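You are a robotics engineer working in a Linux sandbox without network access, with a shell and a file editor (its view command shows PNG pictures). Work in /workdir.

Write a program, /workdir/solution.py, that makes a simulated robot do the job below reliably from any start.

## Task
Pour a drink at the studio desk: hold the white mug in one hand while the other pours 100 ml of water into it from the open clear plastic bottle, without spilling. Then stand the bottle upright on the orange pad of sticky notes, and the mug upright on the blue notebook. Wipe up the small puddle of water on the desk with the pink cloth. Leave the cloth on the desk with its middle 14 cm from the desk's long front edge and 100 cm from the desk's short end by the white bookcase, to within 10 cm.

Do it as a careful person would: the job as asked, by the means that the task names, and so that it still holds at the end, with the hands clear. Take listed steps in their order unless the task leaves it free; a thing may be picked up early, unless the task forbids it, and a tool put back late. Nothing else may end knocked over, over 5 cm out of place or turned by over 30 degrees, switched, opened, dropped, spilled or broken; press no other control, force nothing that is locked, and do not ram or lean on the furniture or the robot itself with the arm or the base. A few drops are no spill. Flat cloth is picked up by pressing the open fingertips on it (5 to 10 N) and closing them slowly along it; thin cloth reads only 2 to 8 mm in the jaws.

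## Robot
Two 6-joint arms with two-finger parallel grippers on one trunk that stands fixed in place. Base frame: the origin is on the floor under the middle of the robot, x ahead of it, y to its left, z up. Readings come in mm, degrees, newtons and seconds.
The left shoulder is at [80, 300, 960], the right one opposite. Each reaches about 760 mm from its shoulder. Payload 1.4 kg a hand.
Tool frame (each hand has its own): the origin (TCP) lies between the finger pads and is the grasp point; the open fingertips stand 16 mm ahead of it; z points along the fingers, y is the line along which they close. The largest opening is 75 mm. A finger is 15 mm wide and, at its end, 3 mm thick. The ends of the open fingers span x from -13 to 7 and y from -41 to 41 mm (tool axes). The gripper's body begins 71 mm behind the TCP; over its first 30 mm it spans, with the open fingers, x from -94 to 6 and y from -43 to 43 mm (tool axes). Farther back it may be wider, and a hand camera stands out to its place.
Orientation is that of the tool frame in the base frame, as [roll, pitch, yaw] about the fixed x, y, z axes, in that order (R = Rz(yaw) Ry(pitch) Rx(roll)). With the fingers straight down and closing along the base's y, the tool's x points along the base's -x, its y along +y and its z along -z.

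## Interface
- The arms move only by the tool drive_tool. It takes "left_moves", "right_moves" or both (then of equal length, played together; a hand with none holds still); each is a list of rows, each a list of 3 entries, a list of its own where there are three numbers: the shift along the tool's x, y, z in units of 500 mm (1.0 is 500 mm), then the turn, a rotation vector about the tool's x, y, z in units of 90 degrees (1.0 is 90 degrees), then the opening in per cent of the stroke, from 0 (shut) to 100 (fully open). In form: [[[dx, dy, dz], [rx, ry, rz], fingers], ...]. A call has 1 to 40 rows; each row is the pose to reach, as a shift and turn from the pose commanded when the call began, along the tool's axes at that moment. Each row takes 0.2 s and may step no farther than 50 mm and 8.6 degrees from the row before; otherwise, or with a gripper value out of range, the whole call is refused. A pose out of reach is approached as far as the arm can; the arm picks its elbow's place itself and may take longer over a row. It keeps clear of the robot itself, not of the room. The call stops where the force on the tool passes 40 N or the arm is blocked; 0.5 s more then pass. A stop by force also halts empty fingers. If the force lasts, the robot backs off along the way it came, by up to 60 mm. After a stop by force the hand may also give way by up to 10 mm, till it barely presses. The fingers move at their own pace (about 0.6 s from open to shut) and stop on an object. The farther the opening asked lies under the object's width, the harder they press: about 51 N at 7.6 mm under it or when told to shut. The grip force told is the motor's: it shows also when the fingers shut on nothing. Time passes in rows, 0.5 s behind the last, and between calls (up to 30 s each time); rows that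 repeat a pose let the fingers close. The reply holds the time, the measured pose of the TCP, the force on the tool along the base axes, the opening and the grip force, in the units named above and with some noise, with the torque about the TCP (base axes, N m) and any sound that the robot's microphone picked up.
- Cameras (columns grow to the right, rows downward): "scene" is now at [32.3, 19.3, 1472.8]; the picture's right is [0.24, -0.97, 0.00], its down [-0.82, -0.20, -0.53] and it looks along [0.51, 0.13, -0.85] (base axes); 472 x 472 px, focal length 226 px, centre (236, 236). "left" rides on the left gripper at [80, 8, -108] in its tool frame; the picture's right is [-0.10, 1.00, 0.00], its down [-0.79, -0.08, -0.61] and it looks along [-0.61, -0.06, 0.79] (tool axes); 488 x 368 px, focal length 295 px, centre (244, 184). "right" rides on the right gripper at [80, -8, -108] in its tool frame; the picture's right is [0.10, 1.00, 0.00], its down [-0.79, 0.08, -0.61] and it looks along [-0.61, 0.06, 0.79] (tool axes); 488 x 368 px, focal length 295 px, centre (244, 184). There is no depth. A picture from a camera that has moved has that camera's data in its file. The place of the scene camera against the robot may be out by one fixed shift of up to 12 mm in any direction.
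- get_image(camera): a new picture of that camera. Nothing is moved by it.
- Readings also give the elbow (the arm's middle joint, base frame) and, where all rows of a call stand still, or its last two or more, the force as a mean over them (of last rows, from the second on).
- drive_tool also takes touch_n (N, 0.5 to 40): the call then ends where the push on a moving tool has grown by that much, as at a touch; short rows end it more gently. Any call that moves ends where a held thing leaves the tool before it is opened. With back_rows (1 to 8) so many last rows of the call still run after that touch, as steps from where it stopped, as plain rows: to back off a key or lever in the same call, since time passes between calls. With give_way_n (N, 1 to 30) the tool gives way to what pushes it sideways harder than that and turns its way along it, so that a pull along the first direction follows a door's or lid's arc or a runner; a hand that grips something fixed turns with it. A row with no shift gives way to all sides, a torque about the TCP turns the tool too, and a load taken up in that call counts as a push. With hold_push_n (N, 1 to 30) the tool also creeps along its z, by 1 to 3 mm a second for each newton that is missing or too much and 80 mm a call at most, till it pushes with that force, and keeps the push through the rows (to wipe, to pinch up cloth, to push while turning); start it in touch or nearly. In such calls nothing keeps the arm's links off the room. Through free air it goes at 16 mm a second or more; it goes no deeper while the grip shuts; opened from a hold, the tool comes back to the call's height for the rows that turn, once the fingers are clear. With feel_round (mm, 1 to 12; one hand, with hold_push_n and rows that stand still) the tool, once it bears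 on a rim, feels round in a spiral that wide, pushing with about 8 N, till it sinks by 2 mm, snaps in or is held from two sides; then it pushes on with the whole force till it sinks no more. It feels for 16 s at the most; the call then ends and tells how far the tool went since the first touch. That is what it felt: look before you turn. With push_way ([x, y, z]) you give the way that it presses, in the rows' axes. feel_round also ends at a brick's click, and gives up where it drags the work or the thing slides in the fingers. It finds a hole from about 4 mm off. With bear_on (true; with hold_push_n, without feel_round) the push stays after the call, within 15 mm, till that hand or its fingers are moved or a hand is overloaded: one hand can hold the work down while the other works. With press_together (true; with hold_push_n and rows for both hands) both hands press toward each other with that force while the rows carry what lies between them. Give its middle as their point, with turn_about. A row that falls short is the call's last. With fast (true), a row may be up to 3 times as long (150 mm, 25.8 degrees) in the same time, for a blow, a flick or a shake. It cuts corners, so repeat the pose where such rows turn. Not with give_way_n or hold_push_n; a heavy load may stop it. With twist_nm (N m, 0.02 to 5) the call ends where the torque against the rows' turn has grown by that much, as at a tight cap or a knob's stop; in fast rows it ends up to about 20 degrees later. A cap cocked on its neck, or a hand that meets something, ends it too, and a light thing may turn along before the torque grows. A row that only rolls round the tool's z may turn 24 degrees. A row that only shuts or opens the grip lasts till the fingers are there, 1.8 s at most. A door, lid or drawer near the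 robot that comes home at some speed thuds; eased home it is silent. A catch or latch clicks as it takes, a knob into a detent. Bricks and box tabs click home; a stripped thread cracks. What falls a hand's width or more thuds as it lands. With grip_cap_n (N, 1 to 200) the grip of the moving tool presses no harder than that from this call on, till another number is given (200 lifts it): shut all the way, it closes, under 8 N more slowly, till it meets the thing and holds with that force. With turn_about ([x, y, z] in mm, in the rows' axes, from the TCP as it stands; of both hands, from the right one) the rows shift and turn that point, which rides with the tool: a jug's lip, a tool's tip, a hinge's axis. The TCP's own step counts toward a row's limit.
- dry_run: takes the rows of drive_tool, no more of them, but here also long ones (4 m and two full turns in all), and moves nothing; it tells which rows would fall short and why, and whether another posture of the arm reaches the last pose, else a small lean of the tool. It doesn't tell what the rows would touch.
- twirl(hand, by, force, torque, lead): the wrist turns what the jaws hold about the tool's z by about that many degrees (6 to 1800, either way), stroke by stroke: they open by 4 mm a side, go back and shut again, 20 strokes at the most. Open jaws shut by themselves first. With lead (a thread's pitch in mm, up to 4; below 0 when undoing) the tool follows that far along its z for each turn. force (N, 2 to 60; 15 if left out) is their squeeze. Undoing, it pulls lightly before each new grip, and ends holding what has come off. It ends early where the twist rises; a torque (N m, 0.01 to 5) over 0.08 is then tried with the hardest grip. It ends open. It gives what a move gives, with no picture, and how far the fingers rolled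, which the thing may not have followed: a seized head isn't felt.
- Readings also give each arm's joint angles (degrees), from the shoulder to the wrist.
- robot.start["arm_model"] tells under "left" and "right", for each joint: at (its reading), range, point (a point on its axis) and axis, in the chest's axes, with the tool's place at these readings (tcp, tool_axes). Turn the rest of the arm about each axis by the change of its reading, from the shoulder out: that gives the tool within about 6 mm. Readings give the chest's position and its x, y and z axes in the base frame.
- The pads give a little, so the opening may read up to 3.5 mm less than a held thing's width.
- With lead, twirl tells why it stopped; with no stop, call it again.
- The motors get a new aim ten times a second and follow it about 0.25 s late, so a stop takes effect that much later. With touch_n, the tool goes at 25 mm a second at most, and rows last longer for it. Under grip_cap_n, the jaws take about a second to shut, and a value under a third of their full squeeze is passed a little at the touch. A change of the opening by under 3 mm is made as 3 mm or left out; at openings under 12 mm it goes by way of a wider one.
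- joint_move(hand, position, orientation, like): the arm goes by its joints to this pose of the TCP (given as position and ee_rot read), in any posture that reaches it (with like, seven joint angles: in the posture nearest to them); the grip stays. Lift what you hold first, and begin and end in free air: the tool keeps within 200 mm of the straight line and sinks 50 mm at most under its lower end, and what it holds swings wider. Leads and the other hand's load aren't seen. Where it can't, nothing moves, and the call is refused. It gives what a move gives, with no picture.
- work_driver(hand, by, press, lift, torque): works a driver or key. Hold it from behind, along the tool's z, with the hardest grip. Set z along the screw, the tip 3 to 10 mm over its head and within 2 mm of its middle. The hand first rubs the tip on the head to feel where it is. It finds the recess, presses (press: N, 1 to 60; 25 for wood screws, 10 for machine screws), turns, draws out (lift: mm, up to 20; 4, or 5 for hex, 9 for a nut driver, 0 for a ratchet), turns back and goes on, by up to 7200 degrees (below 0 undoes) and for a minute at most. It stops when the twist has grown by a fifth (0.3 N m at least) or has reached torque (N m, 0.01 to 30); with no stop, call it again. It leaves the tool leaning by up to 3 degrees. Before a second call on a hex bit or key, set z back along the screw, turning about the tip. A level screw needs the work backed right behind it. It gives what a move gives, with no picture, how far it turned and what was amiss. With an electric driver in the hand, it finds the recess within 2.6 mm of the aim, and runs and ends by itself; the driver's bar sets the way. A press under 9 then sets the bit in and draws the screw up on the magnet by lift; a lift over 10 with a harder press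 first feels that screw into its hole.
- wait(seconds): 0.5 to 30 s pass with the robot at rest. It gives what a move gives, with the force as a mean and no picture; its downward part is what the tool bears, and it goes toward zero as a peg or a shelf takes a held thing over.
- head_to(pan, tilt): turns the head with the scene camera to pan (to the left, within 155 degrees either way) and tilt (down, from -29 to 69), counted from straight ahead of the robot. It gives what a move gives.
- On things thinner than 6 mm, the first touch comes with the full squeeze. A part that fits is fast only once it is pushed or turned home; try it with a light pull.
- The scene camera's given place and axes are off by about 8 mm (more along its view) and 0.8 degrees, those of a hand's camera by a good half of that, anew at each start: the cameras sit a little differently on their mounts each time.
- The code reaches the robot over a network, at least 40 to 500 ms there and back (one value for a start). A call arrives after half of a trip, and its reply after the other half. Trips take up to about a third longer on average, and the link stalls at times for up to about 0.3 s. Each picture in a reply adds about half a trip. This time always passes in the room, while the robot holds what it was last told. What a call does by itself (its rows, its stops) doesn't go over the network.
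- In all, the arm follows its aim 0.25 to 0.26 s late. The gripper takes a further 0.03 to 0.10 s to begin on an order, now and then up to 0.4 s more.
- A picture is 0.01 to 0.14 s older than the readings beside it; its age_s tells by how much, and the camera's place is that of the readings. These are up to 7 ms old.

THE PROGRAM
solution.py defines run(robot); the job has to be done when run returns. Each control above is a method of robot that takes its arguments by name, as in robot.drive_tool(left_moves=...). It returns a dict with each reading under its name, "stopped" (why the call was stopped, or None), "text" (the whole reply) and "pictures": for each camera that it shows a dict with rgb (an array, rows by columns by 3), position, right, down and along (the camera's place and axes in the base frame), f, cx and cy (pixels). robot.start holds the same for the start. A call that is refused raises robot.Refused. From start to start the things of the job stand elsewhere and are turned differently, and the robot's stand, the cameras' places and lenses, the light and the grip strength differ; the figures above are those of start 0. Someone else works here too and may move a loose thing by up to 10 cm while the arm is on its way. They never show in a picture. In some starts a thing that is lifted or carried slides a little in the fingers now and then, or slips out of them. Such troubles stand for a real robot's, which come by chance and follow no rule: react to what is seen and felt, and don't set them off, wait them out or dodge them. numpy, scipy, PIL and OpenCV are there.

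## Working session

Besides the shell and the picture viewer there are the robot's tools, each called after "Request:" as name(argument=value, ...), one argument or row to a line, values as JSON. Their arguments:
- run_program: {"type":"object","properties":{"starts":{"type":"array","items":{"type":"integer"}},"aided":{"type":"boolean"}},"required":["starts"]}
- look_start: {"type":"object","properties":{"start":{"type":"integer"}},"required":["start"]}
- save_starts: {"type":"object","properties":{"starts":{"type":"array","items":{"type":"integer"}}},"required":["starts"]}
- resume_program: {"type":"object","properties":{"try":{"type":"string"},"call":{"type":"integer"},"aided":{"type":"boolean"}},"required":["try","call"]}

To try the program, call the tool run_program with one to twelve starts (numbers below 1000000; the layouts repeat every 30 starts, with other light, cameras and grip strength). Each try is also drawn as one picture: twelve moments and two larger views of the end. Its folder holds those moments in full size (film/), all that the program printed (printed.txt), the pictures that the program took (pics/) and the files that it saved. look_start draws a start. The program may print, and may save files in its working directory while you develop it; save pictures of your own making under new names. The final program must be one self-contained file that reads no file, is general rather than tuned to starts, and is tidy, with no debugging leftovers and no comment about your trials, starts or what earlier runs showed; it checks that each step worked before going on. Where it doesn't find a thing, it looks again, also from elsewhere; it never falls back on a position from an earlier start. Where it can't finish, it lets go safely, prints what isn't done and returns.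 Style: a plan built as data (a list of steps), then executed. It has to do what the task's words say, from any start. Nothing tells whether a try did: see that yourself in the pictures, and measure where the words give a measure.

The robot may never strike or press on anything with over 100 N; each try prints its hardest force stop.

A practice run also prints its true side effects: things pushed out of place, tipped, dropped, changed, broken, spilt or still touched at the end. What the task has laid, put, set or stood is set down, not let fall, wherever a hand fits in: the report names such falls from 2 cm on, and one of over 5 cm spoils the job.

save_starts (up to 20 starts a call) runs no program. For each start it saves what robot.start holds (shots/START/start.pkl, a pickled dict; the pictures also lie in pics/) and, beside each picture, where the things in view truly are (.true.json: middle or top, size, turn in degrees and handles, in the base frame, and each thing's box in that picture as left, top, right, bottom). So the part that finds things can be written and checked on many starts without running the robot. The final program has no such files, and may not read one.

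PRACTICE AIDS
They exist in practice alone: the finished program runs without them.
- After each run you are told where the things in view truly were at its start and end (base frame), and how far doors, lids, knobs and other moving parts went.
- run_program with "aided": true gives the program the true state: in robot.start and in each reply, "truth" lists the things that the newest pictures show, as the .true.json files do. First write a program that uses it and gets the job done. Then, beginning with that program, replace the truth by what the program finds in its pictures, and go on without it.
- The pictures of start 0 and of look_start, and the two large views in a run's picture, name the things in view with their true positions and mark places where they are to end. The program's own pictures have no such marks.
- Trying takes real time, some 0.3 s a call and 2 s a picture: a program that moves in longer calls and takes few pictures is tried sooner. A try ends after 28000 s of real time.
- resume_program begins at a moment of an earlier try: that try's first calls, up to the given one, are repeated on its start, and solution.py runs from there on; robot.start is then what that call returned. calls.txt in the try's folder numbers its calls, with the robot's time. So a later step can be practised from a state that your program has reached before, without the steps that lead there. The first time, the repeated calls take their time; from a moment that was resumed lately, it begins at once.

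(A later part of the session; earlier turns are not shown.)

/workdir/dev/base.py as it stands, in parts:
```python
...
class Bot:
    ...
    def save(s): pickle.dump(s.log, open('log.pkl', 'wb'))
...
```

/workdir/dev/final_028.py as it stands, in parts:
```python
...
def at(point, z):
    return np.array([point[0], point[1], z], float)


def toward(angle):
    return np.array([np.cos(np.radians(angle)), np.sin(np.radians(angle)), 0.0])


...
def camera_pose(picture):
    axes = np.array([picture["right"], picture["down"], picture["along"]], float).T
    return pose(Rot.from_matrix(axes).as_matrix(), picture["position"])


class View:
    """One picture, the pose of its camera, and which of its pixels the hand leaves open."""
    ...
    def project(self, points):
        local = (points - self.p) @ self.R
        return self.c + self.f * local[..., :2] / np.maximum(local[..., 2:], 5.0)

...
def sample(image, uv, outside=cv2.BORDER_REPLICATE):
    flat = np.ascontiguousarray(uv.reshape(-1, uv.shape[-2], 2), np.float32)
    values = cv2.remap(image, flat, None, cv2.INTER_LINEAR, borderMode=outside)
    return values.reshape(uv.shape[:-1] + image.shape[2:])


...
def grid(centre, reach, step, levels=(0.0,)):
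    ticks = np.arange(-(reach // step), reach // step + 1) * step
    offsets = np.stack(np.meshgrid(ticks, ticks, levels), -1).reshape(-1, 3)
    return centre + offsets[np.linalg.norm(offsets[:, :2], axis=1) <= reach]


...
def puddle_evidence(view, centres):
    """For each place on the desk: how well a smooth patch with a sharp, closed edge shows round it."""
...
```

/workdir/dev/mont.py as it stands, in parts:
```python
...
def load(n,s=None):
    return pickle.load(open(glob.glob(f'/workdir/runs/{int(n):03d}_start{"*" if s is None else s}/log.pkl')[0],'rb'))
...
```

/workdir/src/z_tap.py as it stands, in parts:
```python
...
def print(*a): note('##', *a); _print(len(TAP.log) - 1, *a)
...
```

```bash
cd /workdir && sed -n 1330,1600p solution.py
```

```text
            foot = at(spot, CARRY_Z) - back * sight
            self.left.settle(self.holding("mug", foot, self.heading - 15), within=3, speed=60)
            view = self.left.look().without([placed(self.pose_of("mug"), BODIES["mug"])] if reach else [])
            if not self.sight_neck(view, reach):
                raise Trouble("the bottle's neck is not seen over the mug")
        self.way_back[:0] = [self.over_rim(rim, 15, 72), self.over_rim(rim + 6 * UP, 40, 66)]

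    def hold_tilt(self, tilt, seconds):
        """Hold the bottle over the mug at a tilt; then read the water and see where the neck is."""
        pushed = at((self.left.tool - self.steady)[:2, 3], 0)
        if length(pushed) > 10 or not self.gripped("bottle") or tilt > 104:
            raise Trouble("the bottle does not pour as it should")
        self.right.move(self.over_rim(self.pose_of("mug")[:3, 3] - pushed, 15, tilt), speed=60)
        self.link.call("wait", seconds=seconds)
        view = self.left.look()
        past_hand = view.without([placed(self.right.tool, HAND_BODY) + self.miss])
        self.check_grip("mug", past_hand.without([placed(self.pose_of("bottle"), BODIES["bottle"]) + self.miss]))
        self.ml = self.measure(past_hand) or self.ml
        return view

    def let_flow(self, tilt):
        """Tip by small steps, the smaller the fuller the mug and the faster its water rises, till it reads full."""
        unseen = 0
        while True:
            before = self.ml
            view = self.hold_tilt(tilt, 0.6)
            self.tilt, rise = max(self.tilt, tilt), self.ml - before
            if self.ml + rise / 2 > DRINK_ML:
                return tilt
            unseen = 0 if self.sight_neck(view) else unseen + 1
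            if unseen > 2:
                raise Trouble("the bottle's neck is no longer seen over the mug")
            if not unseen:
                longest = 1.5 if tilt < 80 and not self.ml else 1.0
                tilt += np.clip((DRINK_ML - self.ml - 2 * rise) / 40, 0.2 * (rise < 2), longest)

    def pour(self):
        """Running water reads too high, so each reading of full is checked with the bottle tipped back a little."""
        self.meet()
        self.steady, tilt = self.left.tool, 72.0
        while self.ml and tilt < self.tilt - 5:
            tilt += 2
            self.sight_neck(self.hold_tilt(tilt, 0.5))
        while self.ml < DRINK_ML - 2.5:
            tilt = self.let_flow(tilt)
            self.hold_tilt(tilt - 3.5, 2.0)
        self.right.move(self.way_back.pop(0), speed=120)
        self.right.move(self.way_back.pop(0), self.way_back[0], speed=100)
        self.sight(self.scene(), "pad", 130)
        self.tip_back()
        self.check_grip("mug")
        self.ml = self.measure(self.left.look()) or self.ml
        if self.ml < DRINK_ML - 7:
            raise Trouble(f"the mug holds only {self.ml:.0f} ml")

    def tip_back(self):
        poses, self.way_back = self.way_back, []
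        if poses:
            self.right.move(*poses, speed=130)

    # ------------------------------------------------------------ standing them in their places

    def stand_on(self, name, margin):
        """Stand a thing on its support, and see that its middle is a margin inside the edge."""
        hand, support = self.hand_for[name], SUPPORTS[name]
        self.check_grip(name)
        for _ in range(3):
            place = self.survey.place(support)
            self.make_room(name)
            self.sight(self.scene() if name == "bottle" else hand.look(), support, 130)
            if length(self.survey.place(support) - place) < 5:
                break
        self.stand(name, self.end_place(name)[0])
        self.sight(self.locate(name), support, 130)
        if self.beyond(support, self.survey.place(name)) > -margin:
            raise Trouble(f"the {name} does not stand well on the {support}")

    def stand_bottle(self):
        self.make_room("mug")
        self.stand_on("bottle", 12)
        self.park(self.right)

    def stand_mug(self):
        self.stand_on("mug", MUG_R)

    # ------------------------------------------------------------ the cloth

    def find_puddle(self):
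        """Water shows faintly, so look from several sides; a view with no bearing aims at the likeliest place."""
        hand = self.left
        places = grid(at(hand.arm.foot + 380 * toward(15), DESK_Z), 300, 7.0)
        evidence, likeliest = [], None
        for way, heading in PUDDLE_VIEWS:
            over = hand.arm.foot + 340 * toward(way) if way is not None else likeliest - 60 * toward(heading)
            outward = at(over - hand.arm.foot, 0)
            over = hand.arm.foot + np.clip(length(outward), 250, 370) * normed(outward)
            hand.swing(pose(pointing(heading), at(over, 1000)))
            evidence.append(puddle_evidence(hand.look(), places))
            best = np.sort(evidence, 0)[-3:].mean(0)
            likeliest = places[np.argmax(best)]
            near = np.linalg.norm(places - likeliest, axis=1)
            if len(evidence) >= 3 and best.max() > max(0.33, best[near > 70].max() + 0.3 - 0.035 * len(evidence)):
                self.puddle = places[(near < 30) & (best > 0.8 * best.max())].mean(0)
                return
        raise Trouble("the puddle was not found")

    def sight_cloth(self, view):
        patch = cloth_patch(view)
        if len(patch) > 300:
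            self.survey.expect("cloth", patch.mean(0))
        return len(patch) > 300

    def locate_cloth(self):
        hand = self.left
        if "cloth" in self.survey.expected:
            hand.swing(self.lookout("cloth"))
            if self.sight_cloth(hand.look()):
                return
        for way in (35, 0, -35, 70):
            hand.swing(pose(pointing(way), hand.arm.foot + 330 * toward(way) + 1000 * UP))
            if self.sight_cloth(hand.look()):
                return
        raise Trouble("the cloth was not found")

    def take_cloth(self):
        hand = self.left
        self.locate_cloth()
        for height, short in ((150, 60), (45, 0)):
            middle = self.survey.place("cloth")
            outward, heading = at(middle - hand.arm.foot, 0), self.clear_heading(middle)
            spot = at(middle - np.clip(length(outward) - 520, 0, 40) * normed(outward), self.footing(middle))
            hand.way_out = [hand.downward(at(spot - 60 * normed(outward), 960), heading)]
            hand.move(hand.downward(spot - short * toward(heading) + height * UP, heading))
            if not self.sight_cloth(hand.look()) or length(self.survey.place("cloth") - middle) > 35:
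                raise Trouble("the cloth is no longer where it was")
        down = hand.downward(spot + 3 * UP, heading)
        hand.way_out.insert(0, shifted(down, 50 * UP))
        hand.move(down, speed=60, touching=True)
        hand.bear(-6.5, TIPS)
        hand.move(down, speed=60, touching=True)
        hand.fingers(*np.linspace(70, 0, 15), 0, 0, 0)
        hand.bear(0.0)
        self.held["cloth"] = np.linalg.inv(hand.tool) @ pose(turn(heading * UP), middle)
        hand.way_out = []
        hand.move(shifted(down, 50 * UP), hand.downward(spot + 120 * UP, heading), speed=80, touching=True)
        self.check_cloth()

    def check_cloth(self):
        if not self.gripped("cloth"):
            raise Trouble("the cloth is not in the hand")

    def clear_heading(self, place):
        """The heading of the left hand that keeps it best off the mug and the bottle while it is down at a place."""
        def room(heading):
            points = placed(pose(pointing(heading), place + TIPS), HAND_HULL)
            return min(self.clearance(points, BODIES), 110) - 0.1 * abs(heading - straight)

        straight = bearing(place - self.left.arm.foot)
        return max(straight + np.arange(-90, 91, 10), key=room)

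    def wipe(self):
        hand, heading = self.left, self.clear_heading(self.puddle)
        down = hand.downward(self.puddle + 7 * UP, heading, spare=50)
        over = hand.downward(self.puddle + 120 * UP, heading)
        hand.move(over, speed=150)
        self.check_cloth()
        hand.move(down, speed=100, touching=True)
        hand.bear(-4.0, TIPS)
        spiral = [min(33, angle / 10, (1380 - angle) / 10) * toward(angle) for angle in range(0, 1381, 30)]
        hand.move(*[shifted(down, shift) for shift in spiral], speed=80, touching=True)
        hand.bear(0.0)
        hand.move(over, speed=100, touching=True)
        self.check_cloth()
        heading = bearing(self.puddle - hand.arm.foot)
        beside = self.puddle + turn(heading * UP) @ (-30, 130, 190)
        hand.move(hand.downward(beside, heading), speed=150)
        left_over = puddle_evidence(hand.look(), grid(self.puddle, 25, 5.0)).max()
        if left_over > 0.4:
            raise Trouble("the puddle is still there")

    def lay_cloth(self):
        hand, goal = self.left, placed(self.desk, CLOTH_GOAL)

        def room(place):
            gap = min(self.beyond("notebook", place), self.clearance(place[None], BODIES))
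            return min(gap, 115) - 0.6 * length(place - goal)

        shifts = [(x, y, 0) for x in range(-30, 41, 10) for y in (0, 10, 20)]
        middle = max(placed(self.desk, np.add(CLOTH_GOAL, shifts)), key=room)
        heading = self.clear_heading(middle)
        spot = middle - at(pointing(heading) @ self.held["cloth"][:3, 3], 0)
        hand.move(hand.downward(self.puddle + 200 * UP, heading), hand.downward(spot + 200 * UP, heading), speed=150)
        self.check_cloth()
        hand.move(*[hand.downward(spot + z * UP, heading) for z in (70, 10)], speed=100, touching=True)
        self.release("cloth")
        self.locate_cloth()
        if length(self.survey.place("cloth") - goal) > 65:
            raise Trouble("the cloth lies too far from its place")
        self.park(hand)

    # ------------------------------------------------------------ carrying out steps

    def recover(self):
        """After a trouble: bottle upright, lost things given up, and empty hands open and away from things."""
        with suppress(Trouble):
            self.tip_back()
        for name in [name for name in self.held if not self.gripped(name)]:
            with suppress(Trouble):
                self.release(name)
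        for hand in (self.left, self.right):
            if not any(self.hand_for[name] is hand for name in self.held):
                with suppress(Trouble):
                    hand.bear(0.0)
                    hand.back_out()

    def carry_out(self, step):
        take = {"mug": self.take_mug, "bottle": self.take_bottle, "cloth": self.take_cloth}
        for _ in range(TRIES):
            try:
                for name in step.holds:
                    if name not in self.held:
                        take[name]()
                step.act(self)
                return True
            except Trouble as trouble:
                print(f"{step.what}: {trouble}")
                self.recover()
        return False

    def let_go(self):
        """Put what is still held back where it was taken."""
        for name in list(self.held):
            hand, place = self.hand_for[name], self.survey.place(name)
            with suppress(Trouble):
                if name == "cloth":
                    heading = self.heading_of(name)
                    hand.move(*[hand.downward(at(place, DESK_Z + z), heading) for z in (200, 10)], touching=True)
                    self.release(name)
                else:
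                    self.put_back(name)
                self.park(hand)


Step = namedtuple("Step", "what holds act")

PLAN = [
    Step("look over the desk", (), Job.look_round),
    Step("check the arms against their cameras", (), Job.learn_hands),
    Step("pour 100 ml into the mug", ("mug", "bottle"), Job.pour),
    Step("stand the bottle on the pad", ("bottle",), Job.stand_bottle),
    Step("stand the mug on the notebook", ("mug",), Job.stand_mug),
    Step("find the puddle", (), Job.find_puddle),
    Step("wipe up the puddle", ("cloth",), Job.wipe),
    Step("leave the cloth in its place", ("cloth",), Job.lay_cloth),
]


def run(robot):
    job = Job(robot)
    for number, step in enumerate(PLAN):
        if not job.carry_out(step):
            job.let_go()
            print("Not done: " + "; ".join(later.what for later in PLAN[number:]))
            return
    print(f"Done; the mug holds about {job.ml:.0f} ml.")
```

```bash
cd /workdir
cp solution.py dev/final_028.py
python3 - <<'E'
import numpy as np
d={150:((750,-198),(494,67),(677,-265),(677,-265),(316,193),(321,206)),
151:((785,-163),(490,111),(629,-124),(622,-123),(368,202),(358,215)),
152:((785,-163),(513,112),(801,-196),(808,-196),(316,238),(331,247)),
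153:((785,-233),(487,49),(807,-174),(812,-173),(326,210),(346,205)),
154:((820,-198),(524,76),(769,-128),(770,-130),(403,225),(405,238)),
155:((750,-269),(473,16),(723,-313),(725,-317),(280,138),(289,152)),
156:((785,-163),(487,110),(592,-75),(581,-77),(387,271),(401,276)),
157:((750,-269),(494,4),(568,-217),(569,-221),(296,127),(274,117)),
158:((750,-198),(472,66),(641,-100),(645,-98),(326,248),(335,235)),
159:((750,-198),(465,81),(625,-160),(629,-161),(342,180),(360,181)),
160:((750,-198),(485,63),(721,-124),(723,-123),(337,239),(347,248)),
161:((750,-127),(480,132),(596,-34),(594,-32),(325,270),(343,260))}
for s,v in d.items():
    v=np.array(v,float)
    print(s,'cloth %.0f'%np.linalg.norm(v[1]-v[0]-(-283,283)),'bottle %.0f'%np.linalg.norm(v[2]-v[3]),'mug %.0f'%np.linalg.norm(v[4]-v[5]))
E
```

```text
150 cloth 32 bottle 0 mug 14
151 cloth 15 bottle 7 mug 16
152 cloth 14 bottle 7 mug 17
153 cloth 15 bottle 5 mug 21
154 cloth 16 bottle 2 mug 13
155 cloth 6 bottle 4 mug 17
156 cloth 18 bottle 11 mug 15
157 cloth 29 bottle 4 mug 24
158 cloth 20 bottle 4 mug 16
159 cloth 4 bottle 4 mug 18
160 cloth 28 bottle 2 mug 13
161 cloth 27 bottle 3 mug 21
```

```bash
cd /workdir && cat dev/empty.py; echo ------; cat runs/028_start161/calls.txt | awk 'NR>105' | cut -c1-110; ls runs/028_start161/pics | tail -30; cat runs/028_start161/pics/$(ls runs/028_start161/pics | grep left.json | tail -1)
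```

```text
import numpy as np
from scipy.spatial.transform import Rotation as Rot
def run(robot):
    r=robot.start; R=Rot.from_euler('xyz',r['left_ee_rot'],degrees=True); p=np.array(r['left_position'])
    out=p-[60,300,0]; out[2]=0; out/=np.linalg.norm(out)
    goal=np.array([60,300,1060])+560*out; d=R.inv().apply(goal-p)
    robot.drive_tool(left_moves=[[list(d*k/20/500),[0,0,0],0] for k in range(1,21)][:8])
    w=R.inv().apply(-np.cross([0,0,1],out))*115
    r=robot.drive_tool(left_moves=[[list(d*0.6*min(1,k/20)/500),list(w*k/32/90),0] for k in range(1,33)])
    r=robot.wait(seconds=8)
    print('tilt',np.degrees(np.arccos(-Rot.from_euler('xyz',r['left_ee_rot'],degrees=True).as_matrix()[2,2])))
------
106 157.3 s drive_tool
107 158.5 s wait
108 158.6 s get_image
109 159.7 s drive_tool
110 160.9 s wait
111 161.0 s get_image
112 162.3 s drive_tool
113 163.5 s wait
114 163.6 s get_image
115 164.6 s drive_tool
116 165.8 s wait
117 165.9 s get_image
118 167.0 s drive_tool
119 168.2 s wait
120 168.4 s get_image
121 169.4 s drive_tool
122 170.7 s wait
123 170.8 s get_image
124 171.8 s drive_tool
125 173.0 s wait
126 173.1 s get_image
127 174.2 s drive_tool
128 175.4 s wait
129 175.5 s get_image
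130 176.5 s drive_tool
131 177.8 s wait
132 177.9 s get_image
133 178.9 s drive_tool
134 180.2 s wait
135 180.3 s get_image
136 181.3 s drive_tool
137 182.5 s wait
138 182.7 s get_image
139 183.7 s drive_tool
140 184.9 s wait
141 185.0 s get_image
142 186.1 s drive_tool
143 187.3 s wait
144 187.4 s get_image
145 188.4 s drive_tool
146 189.7 s wait
147 189.8 s get_image
148 190.8 s drive_tool
149 192.0 s wait
150 192.2 s get_image
151 193.2 s drive_tool
152 194.5 s wait
153 194.6 s get_image
154 196.0 s drive_tool
155 198.6 s wait
156 198.8 s get_image
157 201.1 s drive_tool
158 203.0 s drive_tool
159 203.1 s get_image
160 208.5 s drive_tool
161 208.6 s get_image
162 208.9 s get_image
163 212.6 s drive_tool
164 212.7 s get_image
165 213.0 s get_image
166 215.1 s drive_tool
167 215.3 s get_image
168 216.0 s get_image
169 217.3 s drive_tool
170 218.2 s drive_tool
171 219.6 s drive_tool
172 221.0 s drive_tool
173 222.0 s drive_tool
174 224.3 s drive_tool
175 225.5 s drive_tool
176 227.6 s drive_tool
177 230.0 s drive_tool
178 230.1 s get_image
179 235.4 s drive_tool
180 235.5 s get_image
181 236.6 s drive_tool
182 236.7 s get_image
183 237.0 s get_image
184 238.4 s drive_tool
185 239.3 s drive_tool
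186 240.1 s drive_tool
187 241.6 s drive_tool
188 242.9 s drive_tool
189 243.9 s drive_tool
190 246.8 s drive_tool
191 248.6 s drive_tool
192 250.1 s drive_tool
193 254.7 s drive_tool
194 254.8 s get_image
195 258.6 s drive_tool
196 258.7 s get_image
197 262.7 s drive_tool
198 262.8 s get_image
199 266.3 s drive_tool
200 266.4 s get_image
201 270.2 s drive_tool
202 270.3 s get_image
203 272.7 s drive_tool
204 272.8 s get_image
205 274.8 s drive_tool
206 274.9 s get_image
207 276.8 s drive_tool
208 278.5 s drive_tool
209 283.2 s drive_tool
210 287.4 s drive_tool
211 291.1 s drive_tool
212 293.5 s drive_tool
213 302.4 s drive_tool
214 307.8 s drive_tool
215 310.9 s drive_tool
216 313.9 s drive_tool
217 314.0 s get_image
218 320.0 s drive_tool
219 323.7 s drive_tool
220 324.7 s drive_tool
221 327.8 s drive_tool
222 329.6 s drive_tool
223 331.6 s drive_tool
224 334.9 s drive_tool
225 335.0 s get_image
226 338.6 s drive_tool
194_right.json
194_right.png
195_scene.json
195_scene.png
206_right.json
206_right.png
208_left.json
208_left.png
210_left.json
210_left.png
211_left.json
211_left.png
224_left.json
224_left.png
226_left.json
226_left.png
228_left.json
228_left.png
230_left.json
230_left.png
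233_left.json
233_left.png
235_left.json
235_left.png
237_left.json
237_left.png
250_left.json
250_left.png
259_left.json
259_left.png
{"position": [308.7, 204.0, 1095.3], "right": [0.4897, 0.8678, 0.0849], "down": [0.4525, -0.3363, 0.826], "along": [0.7452, -0.366, -0.5574], "f": 294.7, "cx": 244.0, "cy": 184.0, "age_s": 0.035}
```

```bash
cd /workdir && cat > dev/wiped.py <<'E'
import sys, glob, json, importlib.util, numpy as np, cv2
from PIL import Image
spec=importlib.util.spec_from_file_location('s','dev/final_028.py'); S=importlib.util.module_from_spec(spec); spec.loader.exec_module(S)
def view(f):
    p=json.load(open(f)); p['rgb']=np.array(Image.open(f[:-4]+'png').convert('RGB'))
    return S.View(p,S.camera_pose(p),'left',None)
def top(v,c,half=110):
    t=np.arange(-half,half,1.0); X,Y=np.meshgrid(-t,-t,indexing='ij')
    pts=np.stack([X+c[0],Y+c[1],0*X+750],-1)
    im=S.sample(v.rgb,v.project(pts),cv2.BORDER_CONSTANT).astype(float)
    return np.clip(im*110/max(np.median(im[60:160,60:160].mean(-1)),10),0,255).astype(np.uint8)
tiles=[]
for d in sorted(glob.glob(f'runs/{sys.argv[1]}_start*')):
    fs=sorted(glob.glob(d+'/pics/*_left.json'),key=lambda f:int(f.split('/')[-1].split('_')[0]))
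    vs=[view(f) for f in fs[-14:]]
    places=S.grid(S.at(np.array([60,300,0])+380*S.toward(15),750),300,8.0)
    after=vs[-2]
    high=[v for v in vs[:-5] if abs(v.p[2]-1105)<25 and v.R[2,2]<-0.7]
    ev=[S.puddle_evidence(v,places) for v in high]
    c=places[np.argmax(np.sort(ev,0)[-3:].mean(0))]
    near=np.linalg.norm(places-c,axis=1)<30
    b=high[int(np.argmax([e[near].max() for e in ev]))]
    tile=np.hstack([top(b,c),top(after,c)])
    cv2.putText(tile,d[-3:]+' before',(4,14),0,0.45,(255,255,0),1); cv2.putText(tile,'after',(224,14),0,0.45,(255,255,0),1)
    tiles.append(np.pad(tile,((2,2),(4,4),(0,0))))
    print(d,c.round(),'before %.2f after %.2f'%(max(e[near].max() for e in ev),S.puddle_evidence(after,S.grid(c,35,5.0)).max()))
while len(tiles)%3: tiles.append(tiles[0]*0)
Image.fromarray(np.vstack([np.hstack(tiles[i:i+3]) for i in range(0,len(tiles),3)])).save(f'wiped_{sys.argv[1]}.png')
E
python3 dev/wiped.py 028
```

```text
runs/028_start150 [467. 366. 750.] before 0.71 after 0.17
runs/028_start151 [507. 414. 750.] before 0.66 after 0.24
runs/028_start152 [523. 406. 750.] before 0.66 after 0.19
runs/028_start153 [531. 342. 750.] before 0.61 after 0.20
runs/028_start154 [563. 374. 750.] before 0.64 after 0.14
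runs/028_start155 [467. 294. 750.] before 0.69 after 0.15
runs/028_start156 [491. 406. 750.] before 0.71 after 0.18
runs/028_start157 [499. 302. 750.] before 0.66 after 0.10
runs/028_start158 [483. 390. 750.] before 0.69 after 0.18
runs/028_start159 [467. 382. 750.] before 0.68 after 0.20
runs/028_start160 [491. 398. 750.] before 0.66 after 0.24
runs/028_start161 [491. 462. 750.] before 0.66 after 0.15
```

View /workdir/wiped_028.png

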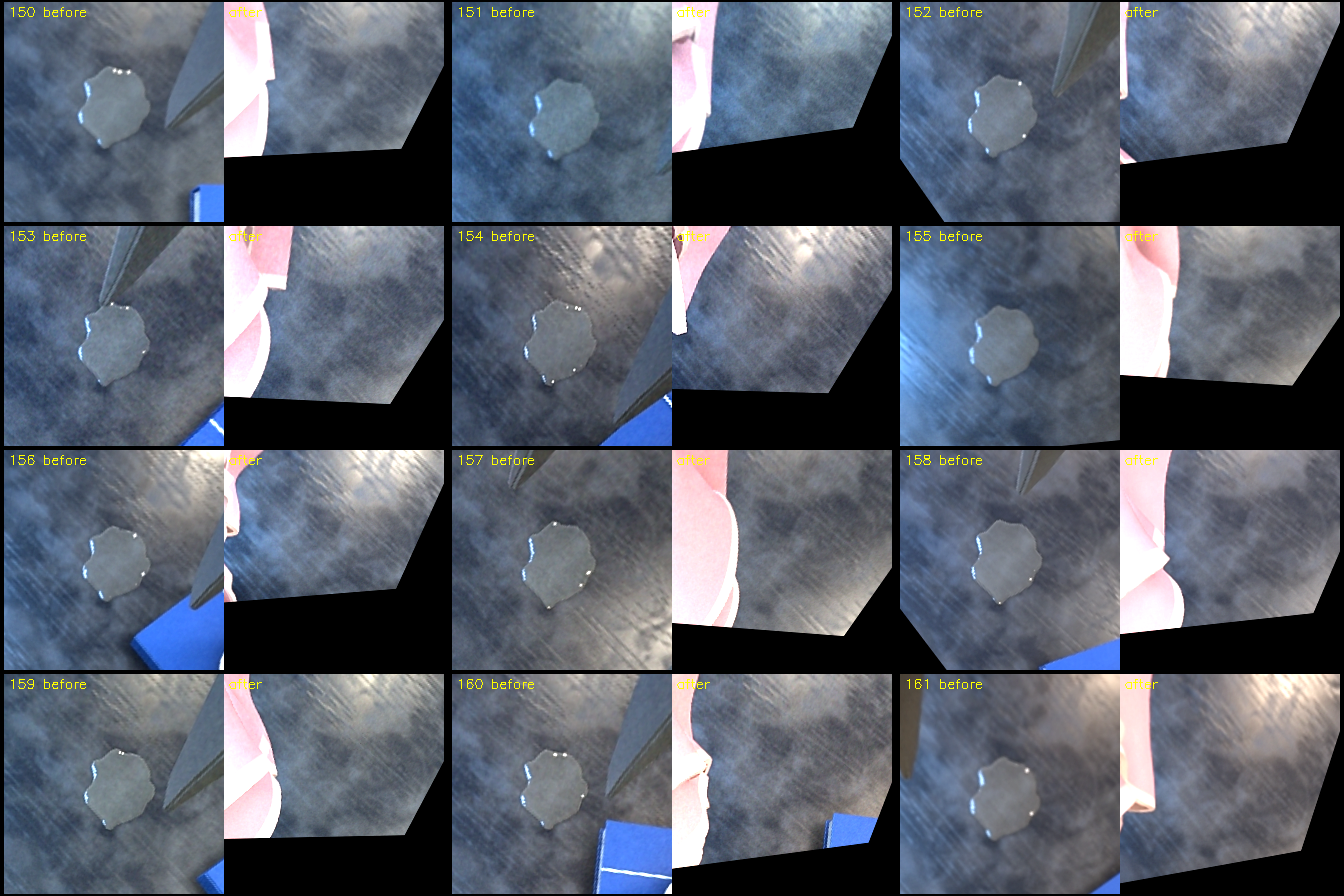

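```bash
cd /workdir && cp dev/empty.py solution.py && grep -n '' runs/028_start153/calls.txt | sed -n 135,180p | cut -d: -f2 | tr '\n' ';'
```

```text
135 207.1 s wait;136 207.4 s get_image;137 208.8 s drive_tool;138 210.2 s wait;139 210.6 s get_image;140 211.9 s drive_tool;141 213.4 s wait;142 213.7 s get_image;143 215.4 s drive_tool;144 218.3 s wait;145 218.6 s get_image;146 220.9 s drive_tool;147 223.0 s drive_tool;148 223.3 s get_image;149 229.2 s drive_tool;150 229.5 s get_image;151 230.1 s get_image;152 232.9 s drive_tool;153 233.3 s get_image;154 233.8 s get_image;155 238.6 s drive_tool;156 239.8 s drive_tool;157 240.2 s get_image;158 241.3 s get_image;159 243.1 s drive_tool;160 244.8 s drive_tool;161 247.3 s drive_tool;162 248.5 s drive_tool;163 251.3 s drive_tool;164 253.0 s drive_tool;165 255.2 s drive_tool;166 258.3 s drive_tool;167 258.7 s get_image;168 263.3 s drive_tool;169 263.7 s get_image;170 264.9 s drive_tool;171 265.3 s get_image;172 265.9 s get_image;173 267.9 s drive_tool;174 269.5 s drive_tool;175 271.1 s drive_tool;176 272.4 s drive_tool;177 275.6 s drive_tool;178 277.8 s drive_tool;179 279.4 s drive_tool;180 282.7 s drive_tool;
```

Request:
resume_program(
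  try="028_start161",
  call=179,
)

```text
start 161: the program ran to its end; ended at 253 s after 3 calls; force stops 0; side effects: tea mug tipped; spilled 107 ml or g; tea mug is still touched; something was spilt; picture: runs/029_start161/film.png
truly, at the start (base frame, mm): mug middle [400.0, 91.0, 797.0], turned 47.0 degrees; water bottle middle [547.0, 52.0, 856.0], turned 125.0 degrees; sticky notes middle [594.0, -33.0, 755.0], turned -53.0 degrees; blue notebook middle [343.0, 260.0, 758.0], turned -50.0 degrees; desk side leaf top [750.0, -127.0, 750.0], turned -45.0 degrees; notebook cover middle [343.0, 260.0, 767.0], turned to -0.0 degrees (shut 0.0, open 178.0); battery charger middle [735.0, 198.0, 765.0], turned -45.0 degrees; lid middle [693.0, 99.0, 756.0], turned -45.0 degrees; marker pen middle [792.0, 368.0, 759.0], turned 43.0 degrees; rechargeable cell middle [766.0, 118.0, 757.0], turned -59.0 degrees
truly, at the end (base frame, mm): mug middle [664.0, 223.0, 1069.0], turned 75.0 degrees; water bottle middle [596.0, -34.0, 866.0], turned 115.0 degrees; sticky notes middle [594.0, -32.0, 755.0], turned -53.0 degrees; blue notebook middle [343.0, 260.0, 758.0], turned -50.0 degrees; desk side leaf top [750.0, -127.0, 750.0], turned -45.0 degrees; battery charger middle [735.0, 198.0, 765.0], turned -45.0 degrees; notebook cover middle [343.0, 260.0, 767.0], turned to -0.0 degrees (shut 0.0, open 178.0); memory stick dock middle [933.0, 198.0, 762.0], turned -45.0 degrees
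truly, parts that move: notebook cover turns from 0 (shut) to 178 (open) degrees: -0 at the start, -0 to -0 on the way, -0 at the end; tape record key slides from 0 (shut) to 4 (open) mm: -0 at the start, -0 to -0 on the way, -0 at the end; cassette lid turns from 0 (shut) to 100 (open) degrees: -0 at the start, -0 to -0 on the way, -0 at the end
tilt 108.04045110013911
```

```bash
cd /workdir && cp dev/final_028.py solution.py && md5sum solution.py; for r in 015 016 017 021 023 025 026 028; do echo -n "$r: "; grep -ho 'about [0-9]* ml' runs/${r}_*/printed.txt | awk '{printf "%s ",$2}'; echo; done; grep -n 'note(' src/d_job.py | head -40
```

```text
221b12eedd02bb4a4066c0011221ad0f  solution.py
015: 95 93 96 97 
016: 98 97 98 99 
017: 101 99 104 96 98 101 99 103 
021: 103 100 99 101 97 101 104 98 98 95 
023: 99 103 100 100 98 103 98 103 100 98 95 
025: 100 104 99 99 97 100 101 99 99 100 98 
026: 97 97 99 
028: 99 106 101 98 99 98 105 100 102 102 102 107 
80:            note("no", name, view.camera, fit.score)
87:        note(name, view.camera, fit.score, fit.centre - self.survey.place(name), self.survey.place(name)[:2], "NEW" * (self.survey.spot_of[name] != spot))
96:        note(name, view.camera, fit.score, fit.centre - near)
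168:        note("LEARN", hand.name, shift, score, hand.arm.error)
214:        note("held", name, fit.score, (np.linalg.inv(tool) @ seen)[:3, 3], apart(T, seen)[1], hand.width, off(name, T))
249:        note("down", name, hand.tool[:3, 3] - down[:3, 3], self.link.reply[hand.name + "_ft_force"])
250:        if name == "mug" and self.ml: final_note(self)
313:        note("GRASP", wall, pitch, HANDLE_WAYS[np.argmax(self.handle)])
325:        note("at", hand.tool[:3, 3] - grasp[:3, 3], fit.score, fit.centre - rim)
372:        note("SEAT", placed(self.held["bottle"], neck) - meant)
391:        note("at", hand.tool[:3, 3] - grasp[:3, 3], fit.score, fit.centre - place, off("bottle", pose(np.eye(3), place)))
416:        note("level", level, clearness)
427:        note("neck", fit.score, fit.centre - ring + self.miss, lean_of(T[:3, 2]), off("bottle", T))
470:        note("POUR", tilt, self.ml, self.link.reply["clock"], pushed)
505:        note("POURED", self.ml)
528:        note("STOOD", name, self.beyond(support, self.survey.place(name)))
556:            if len(evidence) >= 3: note("PUDDLE", likeliest, best.max(), best[near > 70].max())
564:        note("cloth", view.camera, len(patch) * 16, patch.mean(0) if len(patch) else None)
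598:        note("pinch", hand.width, placed(hand.tool, TIPS) - spot, self.link.reply["left_ft_force"])
628:        note("wiped", hand.width, placed(hand.tool, TIPS) - self.puddle, self.link.reply["left_ft_force"])
636:        note("LEFT", left_over)
656:        note("LAID", self.survey.place("cloth") - goal, goal, middle - goal)
```

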